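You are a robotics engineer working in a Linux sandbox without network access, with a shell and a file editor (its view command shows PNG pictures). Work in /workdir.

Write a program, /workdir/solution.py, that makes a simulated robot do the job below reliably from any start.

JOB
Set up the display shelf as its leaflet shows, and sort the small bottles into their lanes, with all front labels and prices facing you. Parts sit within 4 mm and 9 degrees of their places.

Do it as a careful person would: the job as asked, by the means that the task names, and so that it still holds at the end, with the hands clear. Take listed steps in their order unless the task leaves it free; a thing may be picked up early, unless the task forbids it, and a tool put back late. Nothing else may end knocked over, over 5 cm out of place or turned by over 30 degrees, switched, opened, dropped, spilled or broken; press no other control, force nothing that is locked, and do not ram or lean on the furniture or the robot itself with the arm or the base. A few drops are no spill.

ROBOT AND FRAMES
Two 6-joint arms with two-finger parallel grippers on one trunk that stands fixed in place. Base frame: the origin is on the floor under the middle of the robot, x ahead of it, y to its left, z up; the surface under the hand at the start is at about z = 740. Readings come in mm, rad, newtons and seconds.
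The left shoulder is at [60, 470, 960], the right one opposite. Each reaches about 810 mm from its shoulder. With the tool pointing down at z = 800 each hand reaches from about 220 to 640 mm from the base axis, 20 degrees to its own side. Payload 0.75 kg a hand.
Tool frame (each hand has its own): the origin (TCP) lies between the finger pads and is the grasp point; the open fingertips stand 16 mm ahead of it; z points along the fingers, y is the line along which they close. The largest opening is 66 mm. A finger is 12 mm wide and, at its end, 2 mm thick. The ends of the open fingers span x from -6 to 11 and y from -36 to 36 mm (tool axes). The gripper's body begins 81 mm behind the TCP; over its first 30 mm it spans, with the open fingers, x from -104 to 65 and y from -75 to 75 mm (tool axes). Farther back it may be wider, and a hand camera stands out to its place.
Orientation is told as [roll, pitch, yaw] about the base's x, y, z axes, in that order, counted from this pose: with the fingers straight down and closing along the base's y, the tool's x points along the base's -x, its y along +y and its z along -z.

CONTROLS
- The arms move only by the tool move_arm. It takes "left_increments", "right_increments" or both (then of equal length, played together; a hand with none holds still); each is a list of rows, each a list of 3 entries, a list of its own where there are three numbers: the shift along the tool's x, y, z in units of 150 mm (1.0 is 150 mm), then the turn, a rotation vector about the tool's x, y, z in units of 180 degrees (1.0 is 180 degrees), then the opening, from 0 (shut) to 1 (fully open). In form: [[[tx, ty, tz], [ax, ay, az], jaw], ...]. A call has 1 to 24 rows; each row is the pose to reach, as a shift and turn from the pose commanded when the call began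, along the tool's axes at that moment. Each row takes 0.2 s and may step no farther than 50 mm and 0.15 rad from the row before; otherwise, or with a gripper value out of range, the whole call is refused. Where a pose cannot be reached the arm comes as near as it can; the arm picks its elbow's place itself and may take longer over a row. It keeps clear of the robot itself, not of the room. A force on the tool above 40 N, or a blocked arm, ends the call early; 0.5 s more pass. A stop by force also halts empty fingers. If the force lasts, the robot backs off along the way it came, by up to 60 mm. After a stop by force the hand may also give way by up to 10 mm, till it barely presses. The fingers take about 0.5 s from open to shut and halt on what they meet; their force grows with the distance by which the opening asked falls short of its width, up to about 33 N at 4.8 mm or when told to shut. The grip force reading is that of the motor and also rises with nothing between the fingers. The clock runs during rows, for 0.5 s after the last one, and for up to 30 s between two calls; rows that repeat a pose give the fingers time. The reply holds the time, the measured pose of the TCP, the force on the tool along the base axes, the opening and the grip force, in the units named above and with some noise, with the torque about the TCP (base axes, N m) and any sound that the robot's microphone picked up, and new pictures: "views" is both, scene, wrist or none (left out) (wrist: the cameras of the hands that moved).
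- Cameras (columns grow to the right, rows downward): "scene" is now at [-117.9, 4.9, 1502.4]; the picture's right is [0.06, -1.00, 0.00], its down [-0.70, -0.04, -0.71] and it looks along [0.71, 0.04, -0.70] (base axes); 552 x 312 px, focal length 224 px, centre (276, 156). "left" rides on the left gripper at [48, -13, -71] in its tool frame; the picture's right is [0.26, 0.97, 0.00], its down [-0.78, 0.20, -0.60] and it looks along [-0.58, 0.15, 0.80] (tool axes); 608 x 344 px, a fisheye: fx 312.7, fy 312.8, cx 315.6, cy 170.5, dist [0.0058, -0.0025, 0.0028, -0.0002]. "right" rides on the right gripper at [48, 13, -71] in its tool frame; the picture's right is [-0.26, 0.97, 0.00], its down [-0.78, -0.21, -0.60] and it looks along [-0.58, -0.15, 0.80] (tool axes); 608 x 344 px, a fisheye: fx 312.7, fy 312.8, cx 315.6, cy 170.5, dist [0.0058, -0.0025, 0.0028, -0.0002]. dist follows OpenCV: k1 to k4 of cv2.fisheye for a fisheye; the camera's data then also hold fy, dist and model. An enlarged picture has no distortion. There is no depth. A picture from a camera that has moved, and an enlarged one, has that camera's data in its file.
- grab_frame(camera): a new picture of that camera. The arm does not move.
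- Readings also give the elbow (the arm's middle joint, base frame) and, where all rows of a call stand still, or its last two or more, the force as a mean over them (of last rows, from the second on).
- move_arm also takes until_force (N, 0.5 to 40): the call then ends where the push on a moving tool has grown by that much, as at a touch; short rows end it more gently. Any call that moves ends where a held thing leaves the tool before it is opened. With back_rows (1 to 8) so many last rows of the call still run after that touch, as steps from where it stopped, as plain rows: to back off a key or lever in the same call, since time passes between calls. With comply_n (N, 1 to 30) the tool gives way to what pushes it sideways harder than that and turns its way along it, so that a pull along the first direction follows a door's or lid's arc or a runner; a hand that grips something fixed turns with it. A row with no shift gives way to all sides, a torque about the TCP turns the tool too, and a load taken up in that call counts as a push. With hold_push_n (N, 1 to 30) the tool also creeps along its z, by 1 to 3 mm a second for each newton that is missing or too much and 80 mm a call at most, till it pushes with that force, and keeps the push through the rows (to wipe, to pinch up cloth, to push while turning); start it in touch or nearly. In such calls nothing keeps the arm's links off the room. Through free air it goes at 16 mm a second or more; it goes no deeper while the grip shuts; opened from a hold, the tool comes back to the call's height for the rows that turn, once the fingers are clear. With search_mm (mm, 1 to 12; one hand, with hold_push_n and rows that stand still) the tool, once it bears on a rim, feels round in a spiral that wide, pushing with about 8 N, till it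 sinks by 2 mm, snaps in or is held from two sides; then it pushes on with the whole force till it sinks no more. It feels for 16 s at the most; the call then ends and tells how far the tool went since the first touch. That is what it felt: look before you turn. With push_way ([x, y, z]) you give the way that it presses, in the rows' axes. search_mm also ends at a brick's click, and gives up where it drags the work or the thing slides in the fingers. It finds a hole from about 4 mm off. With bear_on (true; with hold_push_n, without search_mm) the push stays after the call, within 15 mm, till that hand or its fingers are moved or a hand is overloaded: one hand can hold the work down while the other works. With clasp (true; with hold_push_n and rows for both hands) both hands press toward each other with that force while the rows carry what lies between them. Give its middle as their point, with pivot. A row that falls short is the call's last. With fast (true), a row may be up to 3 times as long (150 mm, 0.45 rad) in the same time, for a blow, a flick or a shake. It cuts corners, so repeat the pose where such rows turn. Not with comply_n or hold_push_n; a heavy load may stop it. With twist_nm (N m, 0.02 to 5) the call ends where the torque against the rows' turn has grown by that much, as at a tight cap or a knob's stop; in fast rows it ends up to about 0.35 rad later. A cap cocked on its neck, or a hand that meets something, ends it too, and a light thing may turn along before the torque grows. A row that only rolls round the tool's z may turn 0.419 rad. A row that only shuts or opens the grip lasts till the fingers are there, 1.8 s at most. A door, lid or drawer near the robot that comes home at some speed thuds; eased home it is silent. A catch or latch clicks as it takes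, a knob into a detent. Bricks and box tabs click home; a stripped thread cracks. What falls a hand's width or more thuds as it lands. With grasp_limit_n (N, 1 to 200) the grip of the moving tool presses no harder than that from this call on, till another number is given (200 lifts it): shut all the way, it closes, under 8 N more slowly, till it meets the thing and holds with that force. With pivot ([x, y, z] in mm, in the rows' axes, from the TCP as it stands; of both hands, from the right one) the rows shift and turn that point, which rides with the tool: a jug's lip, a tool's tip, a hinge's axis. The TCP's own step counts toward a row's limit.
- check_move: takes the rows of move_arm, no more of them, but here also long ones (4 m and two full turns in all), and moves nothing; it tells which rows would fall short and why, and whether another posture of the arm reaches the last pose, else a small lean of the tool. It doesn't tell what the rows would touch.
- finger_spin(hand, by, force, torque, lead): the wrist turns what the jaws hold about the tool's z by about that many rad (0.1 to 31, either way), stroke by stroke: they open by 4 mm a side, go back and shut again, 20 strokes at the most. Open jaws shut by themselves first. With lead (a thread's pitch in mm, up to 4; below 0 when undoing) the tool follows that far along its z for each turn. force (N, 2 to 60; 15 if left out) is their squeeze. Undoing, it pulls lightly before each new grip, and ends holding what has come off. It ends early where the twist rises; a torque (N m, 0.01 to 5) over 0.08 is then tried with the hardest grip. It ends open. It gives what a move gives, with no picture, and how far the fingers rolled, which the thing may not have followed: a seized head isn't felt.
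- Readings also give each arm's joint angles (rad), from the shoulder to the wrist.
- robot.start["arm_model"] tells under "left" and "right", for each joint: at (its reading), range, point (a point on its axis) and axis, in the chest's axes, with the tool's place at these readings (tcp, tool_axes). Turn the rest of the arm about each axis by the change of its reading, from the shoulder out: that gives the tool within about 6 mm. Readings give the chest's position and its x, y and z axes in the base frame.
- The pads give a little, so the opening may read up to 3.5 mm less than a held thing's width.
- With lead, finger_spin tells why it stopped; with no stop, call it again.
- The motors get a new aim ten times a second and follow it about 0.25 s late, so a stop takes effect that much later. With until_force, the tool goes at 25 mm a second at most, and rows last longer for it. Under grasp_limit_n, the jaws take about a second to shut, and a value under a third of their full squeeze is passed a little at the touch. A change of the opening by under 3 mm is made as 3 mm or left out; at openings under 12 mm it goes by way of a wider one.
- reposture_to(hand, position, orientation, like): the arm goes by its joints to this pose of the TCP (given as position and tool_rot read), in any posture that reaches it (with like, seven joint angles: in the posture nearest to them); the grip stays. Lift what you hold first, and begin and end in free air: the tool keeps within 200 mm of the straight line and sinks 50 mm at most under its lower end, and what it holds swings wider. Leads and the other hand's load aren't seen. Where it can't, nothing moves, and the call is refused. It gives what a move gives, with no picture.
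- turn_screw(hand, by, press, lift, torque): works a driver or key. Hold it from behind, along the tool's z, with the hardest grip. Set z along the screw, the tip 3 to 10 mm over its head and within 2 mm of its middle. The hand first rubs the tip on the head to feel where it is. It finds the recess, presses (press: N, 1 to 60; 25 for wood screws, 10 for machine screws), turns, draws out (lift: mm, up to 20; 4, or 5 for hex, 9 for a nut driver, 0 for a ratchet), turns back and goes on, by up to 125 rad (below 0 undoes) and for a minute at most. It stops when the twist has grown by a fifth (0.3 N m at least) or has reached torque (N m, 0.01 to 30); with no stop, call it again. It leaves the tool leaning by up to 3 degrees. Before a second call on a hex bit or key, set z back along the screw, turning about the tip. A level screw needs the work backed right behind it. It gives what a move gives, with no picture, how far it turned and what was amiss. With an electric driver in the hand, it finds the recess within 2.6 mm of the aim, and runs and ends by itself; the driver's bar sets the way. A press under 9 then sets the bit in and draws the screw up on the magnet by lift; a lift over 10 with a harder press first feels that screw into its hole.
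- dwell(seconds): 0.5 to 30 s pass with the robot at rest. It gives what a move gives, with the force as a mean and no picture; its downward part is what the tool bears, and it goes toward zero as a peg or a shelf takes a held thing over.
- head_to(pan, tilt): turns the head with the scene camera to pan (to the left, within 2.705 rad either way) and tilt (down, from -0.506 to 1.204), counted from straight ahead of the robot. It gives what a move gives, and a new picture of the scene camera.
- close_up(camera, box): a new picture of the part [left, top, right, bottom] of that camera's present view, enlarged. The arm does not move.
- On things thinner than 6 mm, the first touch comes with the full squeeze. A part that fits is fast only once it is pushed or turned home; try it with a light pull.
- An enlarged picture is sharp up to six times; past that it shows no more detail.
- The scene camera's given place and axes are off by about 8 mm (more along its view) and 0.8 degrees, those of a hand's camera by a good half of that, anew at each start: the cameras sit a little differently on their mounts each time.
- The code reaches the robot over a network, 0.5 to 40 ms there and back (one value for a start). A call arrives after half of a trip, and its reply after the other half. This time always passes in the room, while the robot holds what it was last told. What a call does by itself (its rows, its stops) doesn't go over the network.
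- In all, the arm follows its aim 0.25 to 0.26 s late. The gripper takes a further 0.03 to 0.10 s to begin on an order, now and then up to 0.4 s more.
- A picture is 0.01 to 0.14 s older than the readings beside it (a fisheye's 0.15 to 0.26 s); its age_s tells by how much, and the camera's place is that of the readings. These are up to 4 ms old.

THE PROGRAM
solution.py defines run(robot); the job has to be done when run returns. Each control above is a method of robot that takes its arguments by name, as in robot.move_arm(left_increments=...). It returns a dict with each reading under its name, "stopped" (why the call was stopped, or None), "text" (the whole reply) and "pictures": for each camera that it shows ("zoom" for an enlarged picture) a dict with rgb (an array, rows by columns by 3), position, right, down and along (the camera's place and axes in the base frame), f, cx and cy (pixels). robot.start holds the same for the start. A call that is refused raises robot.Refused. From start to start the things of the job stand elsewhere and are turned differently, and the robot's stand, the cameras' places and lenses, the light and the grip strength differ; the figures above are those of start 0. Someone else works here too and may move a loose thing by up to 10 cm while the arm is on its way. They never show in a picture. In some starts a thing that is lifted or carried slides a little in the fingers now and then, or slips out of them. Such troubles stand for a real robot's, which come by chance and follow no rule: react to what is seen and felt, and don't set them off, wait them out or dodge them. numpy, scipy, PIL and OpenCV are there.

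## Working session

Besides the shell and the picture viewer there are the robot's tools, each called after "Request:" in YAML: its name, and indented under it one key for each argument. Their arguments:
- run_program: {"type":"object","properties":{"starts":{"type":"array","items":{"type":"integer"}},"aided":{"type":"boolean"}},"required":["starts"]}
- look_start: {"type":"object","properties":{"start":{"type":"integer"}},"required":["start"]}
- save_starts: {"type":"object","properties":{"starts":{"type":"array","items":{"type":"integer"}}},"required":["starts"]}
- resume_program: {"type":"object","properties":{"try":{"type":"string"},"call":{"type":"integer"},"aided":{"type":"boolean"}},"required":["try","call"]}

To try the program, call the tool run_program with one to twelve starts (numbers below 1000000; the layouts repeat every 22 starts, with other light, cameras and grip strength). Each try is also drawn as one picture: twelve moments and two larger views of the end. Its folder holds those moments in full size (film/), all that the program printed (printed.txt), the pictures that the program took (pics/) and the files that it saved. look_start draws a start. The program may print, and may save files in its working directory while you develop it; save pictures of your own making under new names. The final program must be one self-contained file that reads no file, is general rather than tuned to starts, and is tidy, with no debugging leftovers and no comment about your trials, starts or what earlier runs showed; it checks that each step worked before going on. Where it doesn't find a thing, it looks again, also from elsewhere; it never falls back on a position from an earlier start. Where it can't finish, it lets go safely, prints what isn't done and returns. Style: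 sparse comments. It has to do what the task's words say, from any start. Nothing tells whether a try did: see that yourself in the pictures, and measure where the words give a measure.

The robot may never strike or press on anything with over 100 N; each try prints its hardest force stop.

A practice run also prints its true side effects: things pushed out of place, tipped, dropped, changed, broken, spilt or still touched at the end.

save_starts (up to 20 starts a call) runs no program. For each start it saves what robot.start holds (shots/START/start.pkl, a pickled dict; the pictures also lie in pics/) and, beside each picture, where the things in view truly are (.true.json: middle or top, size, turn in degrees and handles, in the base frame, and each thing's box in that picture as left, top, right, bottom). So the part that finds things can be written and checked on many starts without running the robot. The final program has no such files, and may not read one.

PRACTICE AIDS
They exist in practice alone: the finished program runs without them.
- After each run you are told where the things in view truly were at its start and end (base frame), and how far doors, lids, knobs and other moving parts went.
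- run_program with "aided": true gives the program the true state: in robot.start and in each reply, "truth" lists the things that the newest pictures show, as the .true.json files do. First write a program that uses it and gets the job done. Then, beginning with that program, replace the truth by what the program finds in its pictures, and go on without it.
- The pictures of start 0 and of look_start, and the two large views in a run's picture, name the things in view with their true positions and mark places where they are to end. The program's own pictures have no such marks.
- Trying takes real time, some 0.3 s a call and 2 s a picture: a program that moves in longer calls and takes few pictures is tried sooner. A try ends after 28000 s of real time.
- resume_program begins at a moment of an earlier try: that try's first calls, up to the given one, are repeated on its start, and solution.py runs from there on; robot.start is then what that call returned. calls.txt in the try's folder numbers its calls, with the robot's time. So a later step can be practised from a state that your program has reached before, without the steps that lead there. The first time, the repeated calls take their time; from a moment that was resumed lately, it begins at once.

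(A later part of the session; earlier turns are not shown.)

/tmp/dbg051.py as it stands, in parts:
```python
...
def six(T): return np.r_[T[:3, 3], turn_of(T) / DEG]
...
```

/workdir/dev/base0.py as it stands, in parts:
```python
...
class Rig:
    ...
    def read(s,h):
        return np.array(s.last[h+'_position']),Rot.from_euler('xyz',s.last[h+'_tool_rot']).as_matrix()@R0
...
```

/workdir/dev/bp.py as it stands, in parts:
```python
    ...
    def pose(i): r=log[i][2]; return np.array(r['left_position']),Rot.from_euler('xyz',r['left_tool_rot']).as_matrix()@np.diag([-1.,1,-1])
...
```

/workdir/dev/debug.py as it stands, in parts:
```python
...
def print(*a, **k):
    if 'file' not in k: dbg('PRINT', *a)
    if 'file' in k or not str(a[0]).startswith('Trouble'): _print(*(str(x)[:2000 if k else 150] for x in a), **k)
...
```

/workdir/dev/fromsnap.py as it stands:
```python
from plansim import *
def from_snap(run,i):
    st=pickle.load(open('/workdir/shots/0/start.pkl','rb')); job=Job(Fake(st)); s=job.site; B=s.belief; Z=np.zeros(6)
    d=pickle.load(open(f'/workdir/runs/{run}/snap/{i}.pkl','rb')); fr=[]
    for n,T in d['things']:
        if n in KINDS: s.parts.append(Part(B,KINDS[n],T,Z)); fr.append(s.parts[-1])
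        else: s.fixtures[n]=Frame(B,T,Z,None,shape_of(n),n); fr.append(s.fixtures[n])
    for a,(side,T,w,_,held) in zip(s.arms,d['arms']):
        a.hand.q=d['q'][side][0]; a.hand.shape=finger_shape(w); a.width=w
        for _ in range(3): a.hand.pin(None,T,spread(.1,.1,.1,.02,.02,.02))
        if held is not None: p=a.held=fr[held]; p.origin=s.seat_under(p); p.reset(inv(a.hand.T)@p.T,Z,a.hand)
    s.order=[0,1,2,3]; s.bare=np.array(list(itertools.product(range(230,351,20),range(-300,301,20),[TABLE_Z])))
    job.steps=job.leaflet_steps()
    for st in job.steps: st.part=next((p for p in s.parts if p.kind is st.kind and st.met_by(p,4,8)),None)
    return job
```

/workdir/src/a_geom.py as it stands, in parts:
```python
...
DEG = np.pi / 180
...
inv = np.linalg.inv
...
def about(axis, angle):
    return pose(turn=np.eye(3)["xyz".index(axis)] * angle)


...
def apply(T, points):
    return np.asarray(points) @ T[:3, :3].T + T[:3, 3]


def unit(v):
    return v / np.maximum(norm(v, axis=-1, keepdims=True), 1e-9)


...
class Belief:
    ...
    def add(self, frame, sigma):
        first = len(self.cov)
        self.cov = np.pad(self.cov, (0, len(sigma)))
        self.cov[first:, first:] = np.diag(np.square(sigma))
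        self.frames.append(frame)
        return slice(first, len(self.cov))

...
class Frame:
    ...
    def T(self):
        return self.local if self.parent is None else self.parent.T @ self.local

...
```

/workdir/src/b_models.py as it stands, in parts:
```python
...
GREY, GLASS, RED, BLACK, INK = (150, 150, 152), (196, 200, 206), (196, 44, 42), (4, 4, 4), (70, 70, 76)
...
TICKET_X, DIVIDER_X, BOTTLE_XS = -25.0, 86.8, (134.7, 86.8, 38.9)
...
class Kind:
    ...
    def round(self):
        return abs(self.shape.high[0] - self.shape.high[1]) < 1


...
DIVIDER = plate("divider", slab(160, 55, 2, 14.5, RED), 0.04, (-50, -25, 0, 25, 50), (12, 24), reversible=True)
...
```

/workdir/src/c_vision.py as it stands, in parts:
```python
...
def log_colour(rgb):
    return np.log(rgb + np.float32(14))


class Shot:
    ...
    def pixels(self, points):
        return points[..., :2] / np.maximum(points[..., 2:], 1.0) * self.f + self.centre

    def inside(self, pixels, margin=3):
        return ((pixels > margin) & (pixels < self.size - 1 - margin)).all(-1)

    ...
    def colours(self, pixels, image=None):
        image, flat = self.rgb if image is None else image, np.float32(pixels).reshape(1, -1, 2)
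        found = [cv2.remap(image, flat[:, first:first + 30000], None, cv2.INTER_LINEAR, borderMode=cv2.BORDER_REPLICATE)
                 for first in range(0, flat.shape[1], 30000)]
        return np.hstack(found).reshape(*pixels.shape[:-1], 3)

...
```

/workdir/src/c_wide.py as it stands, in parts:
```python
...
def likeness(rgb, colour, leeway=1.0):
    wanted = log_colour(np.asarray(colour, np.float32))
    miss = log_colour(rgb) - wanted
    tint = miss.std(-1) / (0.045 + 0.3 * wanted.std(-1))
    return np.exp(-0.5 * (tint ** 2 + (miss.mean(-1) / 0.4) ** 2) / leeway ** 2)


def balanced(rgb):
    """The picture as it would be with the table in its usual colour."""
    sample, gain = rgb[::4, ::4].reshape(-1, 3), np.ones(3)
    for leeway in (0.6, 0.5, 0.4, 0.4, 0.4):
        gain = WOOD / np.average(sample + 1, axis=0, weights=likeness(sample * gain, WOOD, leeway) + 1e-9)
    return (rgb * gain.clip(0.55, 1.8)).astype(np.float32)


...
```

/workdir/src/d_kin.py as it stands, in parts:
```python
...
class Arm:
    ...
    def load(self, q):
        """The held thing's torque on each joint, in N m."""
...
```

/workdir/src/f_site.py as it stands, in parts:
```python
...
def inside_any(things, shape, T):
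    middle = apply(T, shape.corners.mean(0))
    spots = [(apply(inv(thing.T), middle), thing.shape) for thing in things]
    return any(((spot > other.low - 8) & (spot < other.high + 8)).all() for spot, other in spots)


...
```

```bash
cd /workdir && cat src/a_geom.py | sed -n 1,260p
```

```text
"""Sets up the display shelf: dividers, front guard, price tickets, then the bottles lane by lane.

Solid models of all things are fitted to the edges in enlarged pictures. The fits feed one joint
estimate of the things, the cameras and the arms' errors, on which every move is planned and checked.
Units are mm and rad; poses are 4 x 4 matrices.
"""
import functools
import itertools
import time
from dataclasses import dataclass

import cv2
import numpy as np
from scipy.ndimage import distance_transform_edt
from scipy.optimize import linear_sum_assignment
from scipy.spatial.transform import Rotation

DEG = np.pi / 180
TABLE_Z = 740.0
inv = np.linalg.inv
norm = np.linalg.norm


class Trouble(Exception):
    """A step did not work."""


# ---------------------------------------------------------------- poses

def pose(x=0.0, y=0.0, z=0.0, turn=(0.0, 0.0, 0.0)):
    T = np.eye(4)
    T[:3, :3] = cv2.Rodrigues(np.array(turn, float))[0]
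    T[:3, 3] = x, y, z
    return T


def about(axis, angle):
    return pose(turn=np.eye(3)["xyz".index(axis)] * angle)


def twist(d):
    return pose(*d[:3], turn=d[3:])


def turn_of(T):
    return Rotation.from_matrix(T[..., :3, :3]).as_rotvec()


def yaw_of(T):
    return np.arctan2(T[..., 1, 0] - T[..., 0, 1], T[..., 0, 0] + T[..., 1, 1])


def apply(T, points):
    return np.asarray(points) @ T[:3, :3].T + T[:3, 3]


def unit(v):
    return v / np.maximum(norm(v, axis=-1, keepdims=True), 1e-9)


def adjoint(T):
    A = np.zeros((6, 6))
    A[:3, :3] = A[3:, 3:] = T[:3, :3]
    A[:3, 3:] = np.cross(T[:3, 3], T[:3, :3], axis=0)
    return A


def between(A, B, shares):
    poses, shares = np.tile(A, (len(shares), 1, 1)), np.c_[shares]
    poses[:, :3, :3] = A[:3, :3] @ Rotation.from_rotvec(shares * turn_of(inv(A) @ B)).as_matrix()
    poses[:, :3, 3] += shares * (B - A)[..., :3, 3]
    return poses


def lean_of(T):
    return np.arccos(np.clip(T[2, 2], -1, 1))


def upright(T):
    return pose(*T[:3, 3], turn=unit(np.cross(T[:3, 2], (0, 0, 1))) * lean_of(T)) @ pose(*-T[:3, 3]) @ T


def apart(A, B):
    """The distance and the angle between poses."""
    cosine = ((A[..., :3, :3] * B[..., :3, :3]).sum((-1, -2)) - 1) / 2
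    return norm(A[..., :3, 3] - B[..., :3, 3], axis=-1), np.arccos(np.clip(cosine, -1, 1))


# ---------------------------------------------------------------- joint estimate

class Belief:
    """An error-state Kalman filter over a tree of frames."""

    def __init__(self):
        self.cov = np.zeros((0, 0))
        self.frames = []

    def add(self, frame, sigma):
        first = len(self.cov)
        self.cov = np.pad(self.cov, (0, len(sigma)))
        self.cov[first:, first:] = np.diag(np.square(sigma))
        self.frames.append(frame)
        return slice(first, len(self.cov))

    def save(self):
        return self.cov.copy(), [(frame, frame.local, frame.parent) for frame in self.frames]

    def restore(self, saved):
        self.cov, self.frames = saved[0].copy(), [frame for frame, _, _ in saved[1]]
        for frame, local, parent in saved[1]:
            frame.local, frame.parent = local, parent

    def shift(self, step):
        for frame in self.frames:
            frame.nudge(step[frame.span])

    def basis(self, rows):
        """The state's directions, of unit prior variance, that these rows can tell apart."""
        cross = self.cov @ rows.T
        values, vectors = np.linalg.eigh(rows @ cross)
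        keep = values > 1e-6
        return cross @ vectors[:, keep] / np.sqrt(values[keep])

    def observe(self, rows, misses, sigma):
        cross = self.cov @ rows.T
        gain = cross @ inv(rows @ cross + np.diag(np.square(sigma)))
        self.cov -= gain @ cross.T
        self.cov = (self.cov + self.cov.T) / 2
        self.shift(gain @ misses)


def spread(x, y, z, roll, pitch, yaw):
    """Standard deviations of a pose, from mm and degrees."""
    return np.array([x, y, z, roll * DEG, pitch * DEG, yaw * DEG])


class Frame:
    """An uncertain pose, relative to a parent frame or to the room."""

    def __init__(self, belief, local, sigma, parent=None, shape=None, name=""):
        self.belief, self.local, self.parent, self.shape, self.name = belief, local, parent, shape, name
        self.span = belief.add(self, sigma)

    @property
    def T(self):
        return self.local if self.parent is None else self.parent.T @ self.local

    def jacobian(self):
        J = np.zeros((6, len(self.belief.cov))) if self.parent is None else self.parent.jacobian()
        J[:, self.span] += adjoint(self.T)
        return J

    def nudge(self, step):
        self.local = self.local @ twist(step)

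    def loosen(self, sigma, centre=np.eye(4)):
        A = adjoint(centre)
        self.belief.cov[self.span, self.span] += A @ np.diag(np.square(sigma)) @ A.T

    def reset(self, local, sigma, parent=None):
        self.local, self.parent = local, parent
        self.belief.cov[self.span] = self.belief.cov[:, self.span] = 0
        self.loosen(sigma)

    def move(self, T):
        A, cov = adjoint(inv(T)), self.belief.cov
        self.local = self.local @ T
        cov[self.span] = A @ cov[self.span]
        cov[:, self.span] = cov[:, self.span] @ A.T

    def rows_against(self, other):
        """How this frame's pose, relative to another and in its own axes, follows from the state."""
        return adjoint(inv(self.T)) @ (self.jacobian() - (0 if other is None else other.jacobian()))

    def pin(self, other, local, sigma):
        """Takes in that this frame stands at a pose relative to another, as a slot or a floor makes it."""
        miss = inv(self.T) @ (local if other is None else other.T @ local)
        self.belief.observe(self.rows_against(other), np.r_[miss[:3, 3], turn_of(miss)], sigma)


# ---------------------------------------------------------------- solids

class Shape:
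    """Convex solids and their edges, lofted through stacks of polygons: (rings, colour) pairs.

    A loft without a colour is a rough one: it only hides what lies behind it. Labels have crisp edges and
    lettering has none; both are (from, to: degrees round from the front, low, high, colour). Slack is how
    far the real edges may be off, and shading how far the log brightness of its faces may.
    """

    def __init__(self, *lofts, labels=(), lettering=(), slack=0.15, shading=0.0):
        self.lofts, self.solids, self.patches = lofts, [], [*labels, *lettering]
        self.slack, self.shading = slack, shading
        edges, painted, boxes = [], [], []
        for rings, colour in lofts:
            rings = np.array(rings, float)
            ahead, mid = np.roll(rings, -1, 1), rings.mean(1)
            lid = unit(np.cross(rings - mid[:, None], ahead - mid[:, None]).sum(1))
            sense = np.sign(lid[0] @ (mid[-1] - mid[0]))
            lid *= sense
            side = sense * unit(np.cross(ahead[1:] - rings[:-1], rings[1:] - ahead[:-1]))
            for k, normals in enumerate(side):
                corners = rings[k:k + 2].reshape(-1, 3)
                normals = np.vstack([normals, -lid[k], lid[k + 1]])
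                self.solids.append((normals, (corners @ normals.T).max(0), colour))
                boxes.append(list(itertools.product(*zip(corners.min(0), corners.max(0)))))
            ends = np.ones_like(side[:1])
            faces = np.vstack([-lid[0] * ends, side, lid[-1] * ends])
            edges.append(np.vstack([np.stack([rings, ahead, faces[:-1], faces[1:]], 2),
                                    np.stack([rings[:-1], rings[1:], side, np.roll(side, 1, 1)], 2)]).reshape(-1, 4, 3))
            painted += [colour is not None] * len(edges[-1])
        edges = np.vstack(edges)
        self.boxes = np.array(boxes)
        self.low, self.high = self.boxes.min((0, 1)), self.boxes.max((0, 1))
        self.corners = np.array(list(itertools.product(*zip(self.low, self.high))))
        most = max(len(offsets) for _, offsets, _ in self.solids)
        self.planes = np.stack([np.resize(np.c_[solid[:2]], (most, 4)) for solid in self.solids], 1)
        self.edges = np.vstack([edges[painted]] + [self.border(*label[:4]) for label in labels])
        self.creases = (self.edges[:, 2] * self.edges[:, 3]).sum(1) < 0.6
        self.creases[sum(painted):] = True

    def skin(self):
        """Points all over the surface."""
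        points = []
        for rings, colour in self.lofts:
            rings, gap = np.array(rings, float), 14 if colour is None else 8
            rings = np.vstack([0 * rings[:1] + rings[0].mean(0), rings, 0 * rings[:1] + rings[-1].mean(0)])
            for lower, upper in zip(rings, rings[1:]):
                band = np.linspace(lower, upper, int(norm(upper - lower, axis=1).max() / gap) + 2).transpose(1, 0, 2)
                points += [np.linspace(a, b, int(norm(b - a, axis=1).max() / gap) + 1, endpoint=False).reshape(-1, 3)
                           for a, b in zip(band, np.roll(band, -1, 0))]
        return np.unique(np.vstack(points).round(), axis=0)

    def border(self, first, last, low, high):
        bearings = np.linspace(first, last, (last - first) // 15 + 2) * DEG
        out = np.c_[-np.cos(bearings), -np.sin(bearings), 0 * bearings]
        out, hubs = np.vstack([out, out[::-1]]), np.repeat([(0, 0, low), (0, 0, high)], len(out), 0)
        probes = hubs + np.arange(0.1, 40, 0.2)[:, None, None] * out
        points = hubs + out * 0.2 * (self.distance(probes.reshape(-1, 3)) < 0).reshape(-1, len(out), 1).sum(0)
        return np.stack([points, np.roll(points, -1, 0), out, out], 1)

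    def printed(self, points, ground):
        """The colours at points of the surface."""
        colours, bearing = np.tile(np.float32(ground), (len(points), 1)), np.arctan2(-points[:, 1], -points[:, 0]) / DEG
        for first, last, low, high, ink in self.patches:
            colours[((bearing - first) % 360 < last - first) & (points[:, 2] > low) & (points[:, 2] < high)] = ink
        return colours

    def distance(self, points):
        """How far the points are from the surface, at the least."""
        planes = self.planes.astype(np.float32)
        return (planes[..., :3] @ points.T.astype(np.float32) - planes[..., 3:]).max(0).min(0)


def rect(x0, x1, y0, y1, z):
    return [(x0, y0, z), (x1, y0, z), (x1, y1, z), (x0, y1, z)]


def block(x0, x1, y0, y1, z0, z1, colour=None, bevel=None):
```

```bash
cd /workdir && python3 - <<'EOF'
import cv2, numpy as np
ims=[cv2.resize(cv2.imread(f'keep/071_start410/pics/{i}_zoom.png'),None,fx=1.7,fy=1.7,interpolation=cv2.INTER_CUBIC) for i in (221,269,520,567)]
print([im.shape for im in ims])
h=min(im.shape[0] for im in ims); w=min(im.shape[1] for im in ims)
ims=[im[:h,:w] for im in ims]
cv2.imwrite('m.png',np.vstack([np.hstack(ims[:2]),np.hstack(ims[2:])]))
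EOF
sed -n 140,200p keep/071_start410/calls.txt | cut -c1-150
```

```text
[(530, 938, 3), (530, 938, 3), (530, 938, 3), (530, 938, 3)]
140 176.4 s move_arm
141 178.4 s move_arm
142 178.4 s close_up
143 178.7 s close_up
144 179.8 s move_arm
145 181.6 s move_arm
146 183.7 s move_arm
147 183.8 s close_up
148 184.0 s close_up
149 185.8 s move_arm
150 190.2 s move_arm
151 191.5 s move_arm
152 191.5 s close_up
153 191.8 s close_up
154 194.1 s move_arm
155 195.3 s move_arm
156 196.4 s move_arm
157 197.7 s move_arm
158 198.6 s move_arm
159 200.8 s move_arm
160 200.8 s close_up
161 201.1 s close_up
162 202.9 s move_arm
163 203.0 s close_up
164 203.3 s close_up
165 206.8 s move_arm
166 210.3 s move_arm
167 210.3 s close_up
168 210.6 s close_up
169 213.0 s move_arm
170 213.0 s close_up
171 213.3 s close_up
172 214.6 s move_arm
173 214.6 s close_up
174 214.9 s close_up
175 216.2 s move_arm
176 217.3 s move_arm
177 219.3 s move_arm
178 220.8 s move_arm
179 222.4 s move_arm
180 222.4 s close_up
181 222.7 s close_up
182 223.8 s move_arm
183 225.6 s move_arm
184 227.8 s move_arm
185 227.8 s close_up
186 228.1 s close_up
187 229.7 s move_arm
188 233.2 s move_arm
189 238.0 s move_arm
190 238.7 s reposture_to
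191 238.8 s close_up
192 239.2 s close_up
193 239.5 s close_up
194 243.1 s move_arm
195 247.7 s move_arm
196 249.4 s move_arm
197 249.5 s close_up
198 249.7 s close_up
199 251.8 s move_arm
200 253.0 s move_arm
```

View /workdir/m.png

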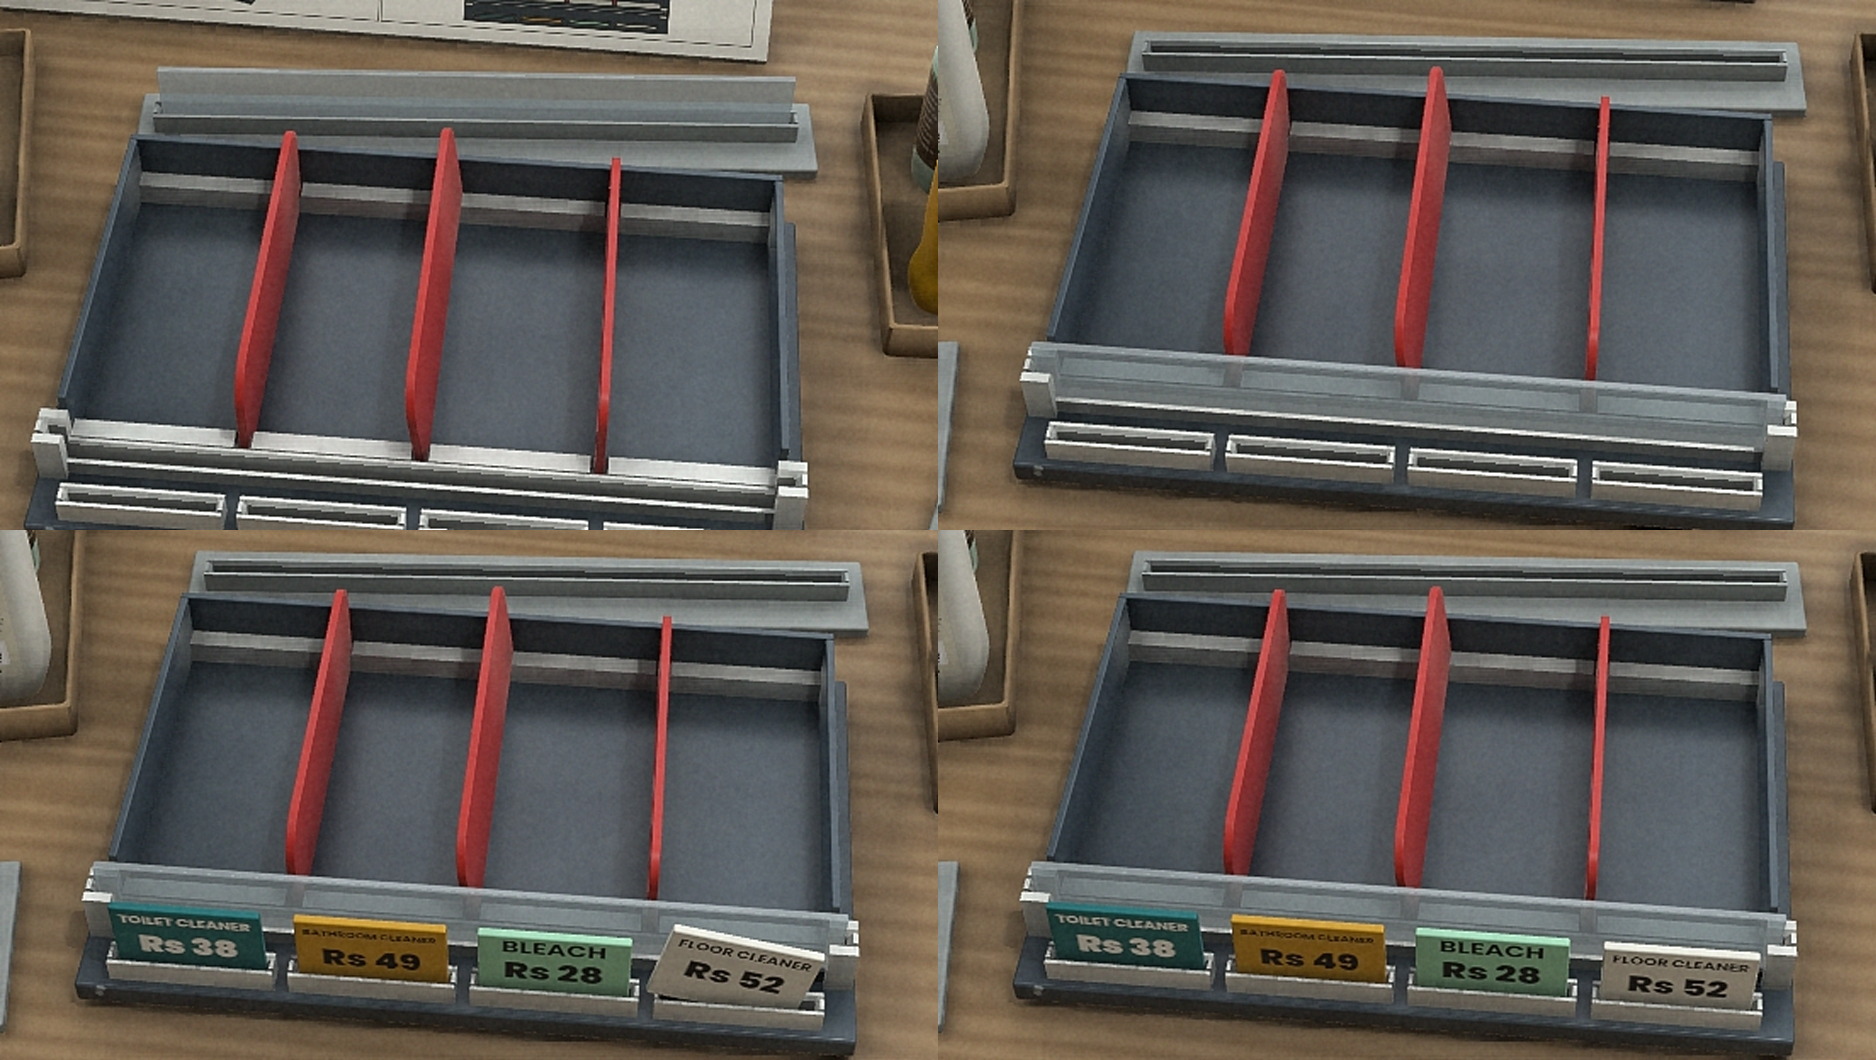

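```bash
cd /workdir/dev && cat > ends_test.py <<'EOF'
from upset import *
import re
def overhang(shot, T):
    """mm of red beyond the far top corner, along the picture's up."""
    far = np.sign(T[0, 1]); hub = np.array([0, far * 65.5, 40.5])
    sight = unit(hub - apply(inv(T), shot.camera.T[:3, 3])); up = unit(np.cross(sight, (far, 0, 0))); up *= np.sign(up[2])
    r = np.arange(8, 30, .5); px = shot.pixels(apply(inv(shot.camera.T) @ T, hub + r[:, None] * up))
    seen = shot.colours(px, balanced(shot.smooth))
    red = np.max([likeness(seen, l * np.array(RED)) for l in (.55, 1)], 0)
    return (red > .3).sum() * .5 + 8 - 14.5, red, shot.inside(px).all()
if __name__ == '__main__':
  for run in sorted(os.listdir('/workdir/runs')):
    if not os.path.exists(f'/workdir/runs/{run}/log.txt') or run < '030': continue
    L = open(f'/workdir/runs/{run}/log.txt').read().split('\n'); out = []
    for k, l in enumerate(L):
        if 'REVIEW' not in l: continue
        n = int(l[1:].split()[0]); ids = set()
        for m in L[max(0, k - 120):k][::-1]:
            if ' go ' in m: break
            if 'fit scene divider' in m: ids.add(int(m[1:].split()[0]))
        for i in sorted(ids):
            if not os.path.exists(f'/workdir/runs/{run}/snap/{i}.pkl'): continue
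            s, d = load(run, i); shelf = next(t.T for t in d['th'] if t.name == 'shelf')
            nb = sum(1 for t in d['th'] if t.name in KINDS and not KINDS[t.name].flat and inside_any([x for x in d['th'] if x.name == 'shelf'], DIVIDER.shape, t.T @ pose(z=-20)))
            v = []
            for t in d['th']:
                if t.name == 'divider' and abs((inv(shelf) @ t.T)[0, 3] - DIVIDER_X) < 8 and abs((inv(shelf) @ t.T)[1, 3]) < 90:
                    o, red, ok = overhang(s, t.T)
                    if ok: v.append(o)
            if v: out.append(f'{i}{"b" if nb else ""}:' + ','.join('%.1f' % x for x in v))
    if out: print(run, ' '.join(out))
EOF
python3 ends_test.py
```

```text
030_start242 1085b:-6.5,-2.0,-6.5
030_start243 1025b:-6.5,-2.0,-4.0 1061b:-6.5,-1.5,-3.0 1134b:-6.5,-1.5,-5.0
030_start244 1111b:-6.5,-6.5,-6.5
030_start245 1316b:-6.5,-6.5,-6.5
030_start246 1159b:-6.5,-6.5,-1.5
030_start247 995b:-6.5,-2.5,-6.5
031_start248 1073b:-6.5,-6.5,-6.5
031_start249 1043b:-6.5,-0.5,-6.5
031_start250 186:-1.0 188:1.0,-0.5,-0.5 999b:-6.5,-6.5,-6.5
031_start251 1043b:-6.5,-6.5,-3.5
031_start252 1145b:-6.5,-4.0,-6.5
031_start253 981b:-6.5,-2.0,-4.5
035_start260 1120b:-2.0,-6.5,-6.5 1298b:-2.0,-6.5,-3.5 1298b:-2.0,-6.5,-3.5 1300b:-1.0,-6.5,-6.5 1298b:-2.0,-6.5,-3.5 1300b:-1.0,-6.5,-6.5 1302b:-1.0,-6.5,-6.5 1300b:-1.0,-6.5,-6.5 1302b:-1.0,-6.5,-6.5 1304b:-1.0,-6.5,-6.5 1302b:-1.0,-6.5,-6.5 1304b:-1.0,-6.5,-6.5 1306b:-1.0,-6.5,-6.5 1304b:-1.0,-6.5,-6.5 1306b:-1.0,-6.5,-6.5 1308b:-1.0,-6.5,-6.5 1306b:-1.0,-6.5,-6.5 1308b:-1.0,-6.5,-6.5 1310b:-1.0,-6.5,-6.5
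035_start261 507b:-1.0,-0.5 508b:-3.5,-1.5,-2.0 1057b:-6.5,-2.0,-4.0 1172b:-6.5,-2.0,-4.5 1172b:-6.5,-2.0,-4.5 1173b:-6.5,-2.0,-4.0 1172b:-6.5,-2.0,-4.5 1173b:-6.5,-2.0,-4.0 1174b:-6.5,-2.0,-4.0 1173b:-6.5,-2.0,-4.0 1174b:-6.5,-2.0,-4.0 1175b:-6.5,-2.0,-4.0 1174b:-6.5,-2.0,-4.0 1175b:-6.5,-2.0,-4.0 1176b:-6.5,-2.0,-4.5 1175b:-6.5,-2.0,-4.0 1176b:-6.5,-2.0,-4.5 1177b:-6.5,-2.0,-4.0 1176b:-6.5,-2.0,-4.5 1177b:-6.5,-2.0,-4.0 1178b:-6.5,-2.0,-4.5
035_start262 1090b:-6.5,-6.5,-6.5 1181b:-6.5,-6.5,-6.5 1181b:-6.5,-6.5,-6.5 1182b:-6.5,-6.5,-6.5 1181b:-6.5,-6.5,-6.5 1182b:-6.5,-6.5,-6.5 1183b:-6.5,-6.5,-6.5 1182b:-6.5,-6.5,-6.5 1183b:-6.5,-6.5,-6.5 1184b:-6.5,-6.5,-6.5 1183b:-6.5,-6.5,-6.5 1184b:-6.5,-6.5,-6.5 1185b:-6.5,-6.5,-6.5 1184b:-6.5,-6.5,-6.5 1185b:-6.5,-6.5,-6.5 1186b:-6.5,-6.5,-6.5 1185b:-6.5,-6.5,-6.5 1186b:-6.5,-6.5,-6.5 1187b:-6.5,-6.5,-6.5
035_start263 1101b:-6.5,-6.5,-3.5 1249b:-6.5,-6.5,-3.5
036_start260 1128b:-1.5,-6.5,-4.5 1163b:-1.0,-6.5,-6.5 1163b:-1.0,-6.5,-6.5 1166b:-1.0,-6.5,-6.5 1163b:-1.0,-6.5,-6.5 1166b:-1.0,-6.5,-6.5 1169b:-1.0,-6.5,-6.5 1166b:-1.0,-6.5,-6.5 1169b:-1.0,-6.5,-6.5 1172b:-1.0,-6.5,-6.5 1169b:-1.0,-6.5,-6.5 1172b:-1.0,-6.5,-6.5 1175b:-1.0,-6.5,-6.5 1172b:-1.0,-6.5,-6.5 1175b:-1.0,-6.5,-6.5 1178b:-1.0,-6.5,-6.5 1175b:-1.0,-6.5,-6.5 1178b:-1.0,-6.5,-6.5 1181b:-1.0,-6.5,-6.5
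036_start261 947b:-6.5,-1.5,-3.5 1053b:-6.5,-1.5,-2.5
036_start262 1089b:-6.5,-6.5,-6.5 1231b:-6.5,-6.5,-6.5
036_start264 1148b:-6.5,-2.5,-6.5 1355b:-6.5,-2.5,-6.5 1355b:-6.5,-2.5,-6.5 1357b:-6.5,-2.0,-6.5 1355b:-6.5,-2.5,-6.5 1357b:-6.5,-2.0,-6.5 1359b:-6.5,-2.0,-6.5 1357b:-6.5,-2.0,-6.5 1359b:-6.5,-2.0,-6.5 1361b:-6.5,-2.0,-6.5 1359b:-6.5,-2.0,-6.5 1361b:-6.5,-2.0,-6.5 1363b:-6.5,-2.0,-6.5 1361b:-6.5,-2.0,-6.5 1363b:-6.5,-2.0,-6.5 1365b:-6.5,-2.5,-6.5 1363b:-6.5,-2.0,-6.5 1365b:-6.5,-2.5,-6.5 1367b:-6.5,-2.0,-6.5
037_start260 1140b:-1.0,-6.5,-6.5 1729b:-1.5,-6.5,-6.5
037_start263 1081b:-6.5,-6.5,-6.5 1604b:-6.5,-6.5,-6.5
037_start265 624b:-4.5,-1.0,-4.0 625b:-6.5,-2.5,-6.5 1065b:-6.5,-6.5,-6.5 1648b:-6.5,-3.5,-6.5
051_start301 176:-3.5,-6.5,-6.5 178:-4.0,-6.5,-6.5 219:-3.0,-6.5,-6.5 221:-4.0,-6.5,-6.5 383:-6.5,-6.5 385:-4.0,-6.5,-6.5 1098b:-6.5,-6.5,-6.5 1258b:-6.5,-6.5,-6.5 1421b:-6.5,-6.5,-6.5
051_start308 185:-2.0,-6.5 187:-1.0,-1.5,-6.5 228:-2.0,-6.5 230:-0.5,-4.0,-6.5 391:-3.0,-6.5 393:-2.0,-2.5,-6.5 566b:-2.0,-6.5 567b:-3.0,-6.5,-6.5 1031b:-6.5,-6.5,-6.5 1197b:-6.5,-6.5,-6.5
051_start312 195:-2.5,-1.0,-3.0 197:-1.5,-1.5,-4.5 220:-2.0,-1.5,-2.5 222:-4.0,-2.0,-3.5 247:-3.5,-1.5,-3.0 249:-4.5,-2.0,-3.0
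051_start320 187:-0.5,-2.5 189:-1.0,0.5,-1.0 237:-1.0,-1.0 239:-1.0,0.0,-1.0 401:-1.0,-1.0 403:-1.0,-0.5,-1.0 462b:-1.0,-1.5 463b:-2.5,-1.0,-2.5 858b:-1.5,-6.5,-3.0 1205b:-5.0,-6.5,-2.0
060_start18 88:-6.5 280:-6.5 301:-6.5 327:-6.5 347:-6.5 363:-6.5 370:-6.5,-6.5 903:-6.5,-6.5 1177:-6.5 1280:-6.5 1528:-6.5 1632:-6.5 1655:-6.5 1889:-6.5 2120:-6.5 2889:-6.5 3136:-6.5 3892:-6.5 3906:-6.5
062_start2 326:-4.0 341:-4.0 357:-4.0 373:-4.5 389:-4.0 405:-4.0 421:-4.5 437:-3.0
062_start9 269:-1.5,-2.5 271:-1.0,-1.5,-2.0
064_start18 337:-6.5,-6.5 339:-6.5,-6.5,-5.0 610:-6.5,-6.5 612:-6.5,-6.5,-5.5
064_start5 514:0.0,-2.0,-3.5 517:-1.5,-1.0,-2.0 735:-1.5,-2.0,-2.5 738:-1.0,-0.5,-2.5
068_start374 171:-0.5,0.0,-2.5 173:-0.5,-0.5,-1.5 214:0.0,-1.0,-2.0 216:-0.5,-1.0,-1.5 381:-1.0,-0.5 383:-0.5,-1.0,-1.0 1212b:-6.5,-2.5,-6.5
068_start389 181:-1.0,-3.0,-5.0 183:-1.5,-3.5,-4.5 222:-1.5,-2.5,-3.5 224:-1.5,-3.0,-3.0 391:-3.0,-2.0 393:-2.0,-3.5,-3.0 408:-2.5,-2.0 410:-2.0,-3.5,-3.0 1231b:-6.5,-4.0,-6.5
072_start410 205:0.0,-4.0 207:1.0,0.5,-2.5
```

```bash
cd /workdir/dev && python3 - <<'EOF'
import re
s=open('ends_test.py').read()
s=s.replace("red = np.max([likeness(seen, l * np.array(RED)) for l in (.55, 1)], 0)","red = log_colour(seen) @ (1, -1, 0)").replace("(red > .3)","(red > .6)")
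s=s.replace("if not os.path.exists(f'/workdir/runs/{run}/snap/{i}.pkl'): continue","if not os.path.exists(f'/workdir/runs/{run}/snap/{i}.pkl') or (run, i) in done: continue\n            done.add((run, i))").replace("if __name__ == '__main__':","done = set()\nif __name__ == '__main__':")
open('ends_test.py','w').write(s)
EOF
python3 ends_test.py | cut -c1-330; grep -n "RED" ../src/*.py | cut -c1-160
```

```text
030_start242 1085b:-6.5,-5.0,-6.5
030_start243 1025b:-6.5,-6.5,-6.5 1061b:-6.5,-6.5,-5.0 1134b:-6.5,-6.5,-6.5
030_start244 1111b:-6.5,-6.5,-6.5
030_start245 1316b:-6.5,-6.5,-6.5
030_start246 1159b:-6.5,-6.5,-5.0
030_start247 995b:-6.5,-6.5,-6.5
031_start248 1073b:-6.5,-6.5,-6.5
031_start249 1043b:-6.5,-2.5,-6.5
031_start250 186:-0.5 188:1.0,0.0,0.0 999b:-6.5,-6.5,-6.5
031_start251 1043b:-6.5,-6.5,-6.5
031_start252 1145b:-6.5,-6.5,-6.5
031_start253 981b:-6.5,-3.0,-6.5
035_start260 1120b:-4.5,-6.5,-6.5 1298b:-6.5,-6.5,-6.5 1300b:-2.0,-6.5,-6.5 1302b:-2.0,-6.5,-6.5 1304b:-1.5,-6.5,-6.5 1306b:-1.5,-6.5,-6.5 1308b:-1.0,-6.5,-6.5 1310b:-1.5,-6.5,-6.5
035_start261 507b:-1.0,-0.5 508b:-2.5,-1.0,-0.5 1057b:-6.5,-5.0,-6.5 1172b:-6.5,-6.5,-5.0 1173b:-6.5,-6.5,-5.0 1174b:-6.5,-6.0,-4.5 1175b:-6.5,-6.5,-4.5 1176b:-6.5,-6.5,-5.0 1177b:-6.5,-5.5,-4.5 1178b:-6.5,-6.5,-4.5
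035_start262 1090b:-6.5,-6.5,-6.5 1181b:-6.5,-6.5,-6.5 1182b:-6.5,-6.5,-6.5 1183b:-6.5,-6.5,-6.5 1184b:-6.5,-6.5,-6.5 1185b:-6.5,-6.5,-6.5 1186b:-6.5,-6.5,-6.5 1187b:-6.5,-6.5,-6.5
035_start263 1101b:-6.5,-6.5,-6.5 1249b:-6.5,-6.5,-6.5
036_start260 1128b:-6.5,-6.5,-6.5 1163b:-1.5,-6.5,-6.5 1166b:-1.5,-6.5,-6.5 1169b:-1.5,-6.5,-6.5 1172b:-1.0,-6.5,-6.5 1175b:-1.0,-6.5,-6.5 1178b:-1.0,-6.5,-6.5 1181b:-1.0,-6.5,-6.5
036_start261 947b:-6.5,-2.5,-6.5 1053b:-6.5,-4.0,-6.5
036_start262 1089b:-6.5,-6.5,-6.5 1231b:-6.5,-6.5,-6.5
036_start264 1148b:-6.5,-4.5,-6.5 1355b:-6.5,-3.0,-6.5 1357b:-6.5,-3.0,-6.5 1359b:-6.5,-3.0,-6.5 1361b:-6.5,-3.0,-6.5 1363b:-6.5,-3.0,-6.5 1365b:-6.5,-4.0,-6.5 1367b:-6.5,-3.0,-6.5
037_start260 1140b:-2.0,-6.5,-6.5 1729b:-3.5,-6.5,-6.5
037_start263 1081b:-6.5,-6.5,-6.5 1604b:-6.5,-6.5,-6.5
037_start265 624b:-6.5,-0.5,-2.0 625b:-6.5,-1.5,-3.5 1065b:-6.5,-6.5,-6.5 1648b:-6.5,-6.5,-6.5
051_start301 176:-3.0,-6.5,-4.0 178:-2.0,-2.5,-2.5 219:-2.0,-6.5,-3.0 221:-2.0,-2.5,-2.0 383:-4.0,-2.5 385:-2.5,-1.5,-2.0 1098b:-6.5,-6.5,-6.5 1258b:-6.5,-6.5,-6.5 1421b:-6.5,-6.5,-6.5
051_start308 185:-1.0,-5.0 187:0.5,0.0,-3.0 228:-1.0,-5.0 230:0.5,0.0,-3.0 391:-1.5,-4.5 393:0.0,0.0,-3.0 566b:-0.5,-4.5 567b:-1.0,-1.5,-5.0 1031b:-6.5,-6.5,-6.5 1197b:-6.5,-6.5,-6.5
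051_start312 195:-2.0,-0.5,-2.0 197:-0.5,0.0,-0.5 220:-1.5,-1.0,-1.5 222:-0.5,0.0,-0.5 247:-2.0,-1.0,-1.5 249:-0.5,0.0,-0.5
051_start320 187:-0.5,-2.5 189:-0.5,0.5,-0.5 237:-1.0,-1.0 239:-0.5,0.0,-0.5 401:-1.0,-1.0 403:-0.5,0.0,-0.5 462b:-1.0,-1.0 463b:-1.0,-0.5,-1.0 858b:-1.0,-6.5,-6.5 1205b:-6.5,-6.5,-6.5
060_start18 88:-6.5 280:-6.5 301:-6.5 327:-6.5 347:-6.5 363:-6.5 370:-6.5,-6.5 903:-6.5,-6.5 1177:-5.0 1280:-6.0 1528:-6.5 1632:-5.5 1655:-6.5 1889:-5.5 2120:-6.5 2889:-5.5 3136:-5.5 3892:-5.0 3906:-6.0
062_start2 326:-2.5 341:-3.0 357:-3.0 373:-3.0 389:-3.0 405:-3.0 421:-3.0 437:-2.0
062_start9 269:-1.0,-2.0 271:-0.5,-0.5,-1.5
064_start18 337:-6.5,-6.5 339:-6.5,-6.5,-4.0 610:-6.5,-6.5 612:-6.5,-6.5,-4.5
064_start5 514:-1.0,-1.5,-3.0 517:0.0,-0.5,-2.0 735:-0.5,-1.5,-2.5 738:0.5,0.0,-2.0
068_start374 171:-0.5,-0.5,-2.0 173:0.0,-0.5,-0.5 214:0.0,-1.5,-1.5 216:0.0,-0.5,-0.5 381:-1.0,-0.5 383:0.5,-0.5,-0.5 1212b:-6.5,-3.5,-6.5
068_start389 181:-1.0,-2.5,-4.0 183:0.0,-1.5,-2.5 222:-1.0,-2.0,-3.0 224:0.0,-1.5,-1.0 391:-2.0,-1.5 393:-0.5,-1.5,-1.0 408:-2.0,-1.5 410:-0.5,-1.5,-1.0 1231b:-6.5,-6.5,-6.5
072_start410 205:0.0,-3.5 207:0.5,0.5,-2.0
../src/b_models.py:8:GREY, GLASS, RED, BLACK, INK = (150, 150, 152), (196, 200, 206), (196, 44, 42), (4, 4, 4), (70, 70, 76)
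../src/b_models.py:155:DIVIDER = plate("divider", slab(160, 55, 2, 14.5, RED), 0.04, (-50, -25, 0, 25, 50), (12, 24), reversible=True)
```

```bash
cd /workdir/dev && python3 - <<'EOF'
from ends_test import *
ims=[]
for run,i in [('060_start18',370),('064_start18',339),('051_start301',178),('051_start308',187),('068_start389',183),('072_start410',207)]:
    s,d=load(run,i); shelf = next(t.T for t in d['th'] if t.name == 'shelf'); row=[]
    for t in d['th']:
        if t.name == 'divider' and abs((inv(shelf) @ t.T)[0, 3] - DIVIDER_X) < 8 and abs((inv(shelf) @ t.T)[1, 3]) < 90:
            T=t.T; far=np.sign(T[0,1]); o,red,ok=overhang(s,T)
            print(run,i,six(inv(shelf)@T@about('z',-far*np.pi/2*np.sign(1)))[:3],'tip',(T[2,1]*far/DEG).round(1),o,red[::2].round(1))
            c=s.pixels(apply(inv(s.camera.T)@T,(0,far*75,50))).round().astype(int)
            im=np.pad(s.rgb,((40,40),(40,40),(0,0)))[c[1]+40-20:c[1]+40+20,c[0]+40-20:c[0]+40+20]
            im=cv2.resize(im.astype(np.uint8),None,fx=6,fy=6,interpolation=cv2.INTER_CUBIC)
            for p in s.pixels(apply(inv(s.camera.T)@T,np.array(DIVIDER.shape.lofts[0][0]).reshape(-1,3))):
                q=(p-c+20+.5)*6; cv2.circle(im,(int(q[0]),int(q[1])),2,(0,255,0),-1)
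            row.append(im)
    while len(row)<3: row.append(0*row[0])
    ims.append(np.vstack(row))
cv2.imwrite('../m.png',np.hstack(ims)[...,::-1])
EOF
```

```text
060_start18 370 [86.55 -0.46 16.59] tip -0.0 -6.5 [0.6 0.6 0.5 0.5 0.5 0.4 0.3 0.2 0.1 0.1 0.1 0.1 0.1 0.1 0.  0.  0.1 0.1 0.1 0.  0.  0. ]
060_start18 370 [ 86.8 -78.   16.6] tip -0.0 -6.5 [-0.   0.   0.   0.   0.   0.   0.   0.   0.   0.   0.   0.   0.1  0.1  0.1  0.1  0.1  0.1  0.1  0.1  0.1  0. ]
064_start18 339 [ 89.83 -78.64  17.9 ] tip -2.2 -6.5 [0.1 0.1 0.1 0.1 0.1 0.1 0.  0.  0.  0.1 0.  0.  0.1 0.  0.  0.  0.  0.  0.  0.  0.  0. ]
064_start18 339 [86.88 -0.27 16.5 ] tip -0.0 -6.5 [0.6 0.6 0.5 0.5 0.5 0.4 0.2 0.1 0.  0.  0.  0.  0.  0.  0.1 0.1 0.1 0.  0.  0.  0.  0. ]
064_start18 339 [87.78 77.72 16.02] tip -0.2 -4.0 [0.8 0.7 0.6 0.6 0.5 0.4 0.3 0.1 0.1 0.1 0.1 0.1 0.1 0.  0.  0.  0.  0.  0.  0.  0.  0. ]
051_start301 178 [87.3  77.71 16.61] tip 0.0 -2.0 [ 0.9  0.8  0.8  0.7  0.6  0.5  0.5  0.4  0.2  0.   0.   0.   0.   0.   0.   0.   0.   0.  -0.  -0.   0.   0. ]
051_start301 178 [ 88.29 -78.25  15.42] tip -0.8 -2.5 [0.7 0.7 0.7 0.6 0.6 0.3 0.1 0.  0.  0.  0.  0.  0.  0.  0.  0.  0.  0.  0.  0.  0.  0. ]
051_start301 178 [87.86 -0.55 16.62] tip 0.0 -2.5 [0.7 0.7 0.7 0.7 0.6 0.5 0.5 0.4 0.2 0.1 0.  0.  0.  0.  0.  0.  0.  0.  0.  0.  0.  0. ]
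051_start308 187 [87.94 77.74 16.58] tip 0.0 0.5 [0.9 0.9 0.9 0.9 0.9 0.8 0.7 0.5 0.2 0.  0.  0.  0.  0.  0.  0.  0.  0.  0.  0.  0.  0.1]
051_start308 187 [87.32  0.07 16.57] tip -0.0 0.0 [0.8 0.9 0.9 0.9 0.9 0.8 0.6 0.3 0.1 0.  0.  0.  0.  0.  0.  0.  0.  0.  0.  0.  0.  0.1]
051_start308 187 [ 87.67 -78.    17.7 ] tip 0.2 -3.0 [ 0.7  0.7  0.7  0.6  0.5  0.3  0.1  0.   0.   0.   0.   0.   0.   0.  -0.   0.   0.   0.   0.   0.   0.1  0.1]
068_start389 183 [88.08 77.61 16.6 ] tip -0.0 0.0 [ 0.9  0.9  0.9  0.8  0.8  0.7  0.6  0.5  0.2  0.1  0.   0.   0.   0.   0.  -0.  -0.   0.   0.   0.   0.   0. ]
068_start389 183 [86.76 -0.54 16.52] tip -0.0 -1.5 [ 0.8  0.8  0.8  0.8  0.7  0.6  0.4  0.2  0.1  0.   0.   0.   0.   0.   0.   0.   0.   0.   0.   0.  -0.   0. ]
068_start389 183 [ 86.96 -78.34  16.59] tip -0.0 -2.5 [0.9 0.8 0.8 0.7 0.6 0.3 0.1 0.  0.  0.  0.  0.  0.  0.  0.  0.  0.  0.  0.  0.  0.  0. ]
072_start410 207 [88.09 77.38 16.57] tip 0.0 0.5 [0.9 0.9 0.9 1.  1.  0.9 0.8 0.6 0.3 0.1 0.  0.  0.  0.  0.  0.  0.  0.  0.  0.  0.  0. ]
072_start410 207 [87.56 -0.55 16.53] tip -0.0 0.5 [ 0.9  0.9  0.9  0.9  1.   0.9  0.8  0.6  0.2  0.1  0.   0.   0.   0.   0.   0.   0.   0.   0.   0.   0.  -0. ]
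072_start410 207 [ 87.97 -78.27  16.64] tip -0.0 -2.0 [ 0.9  0.9  0.9  0.8  0.6  0.3  0.1  0.   0.   0.   0.   0.   0.   0.  -0.  -0.   0.   0.   0.   0.   0.   0. ]
```

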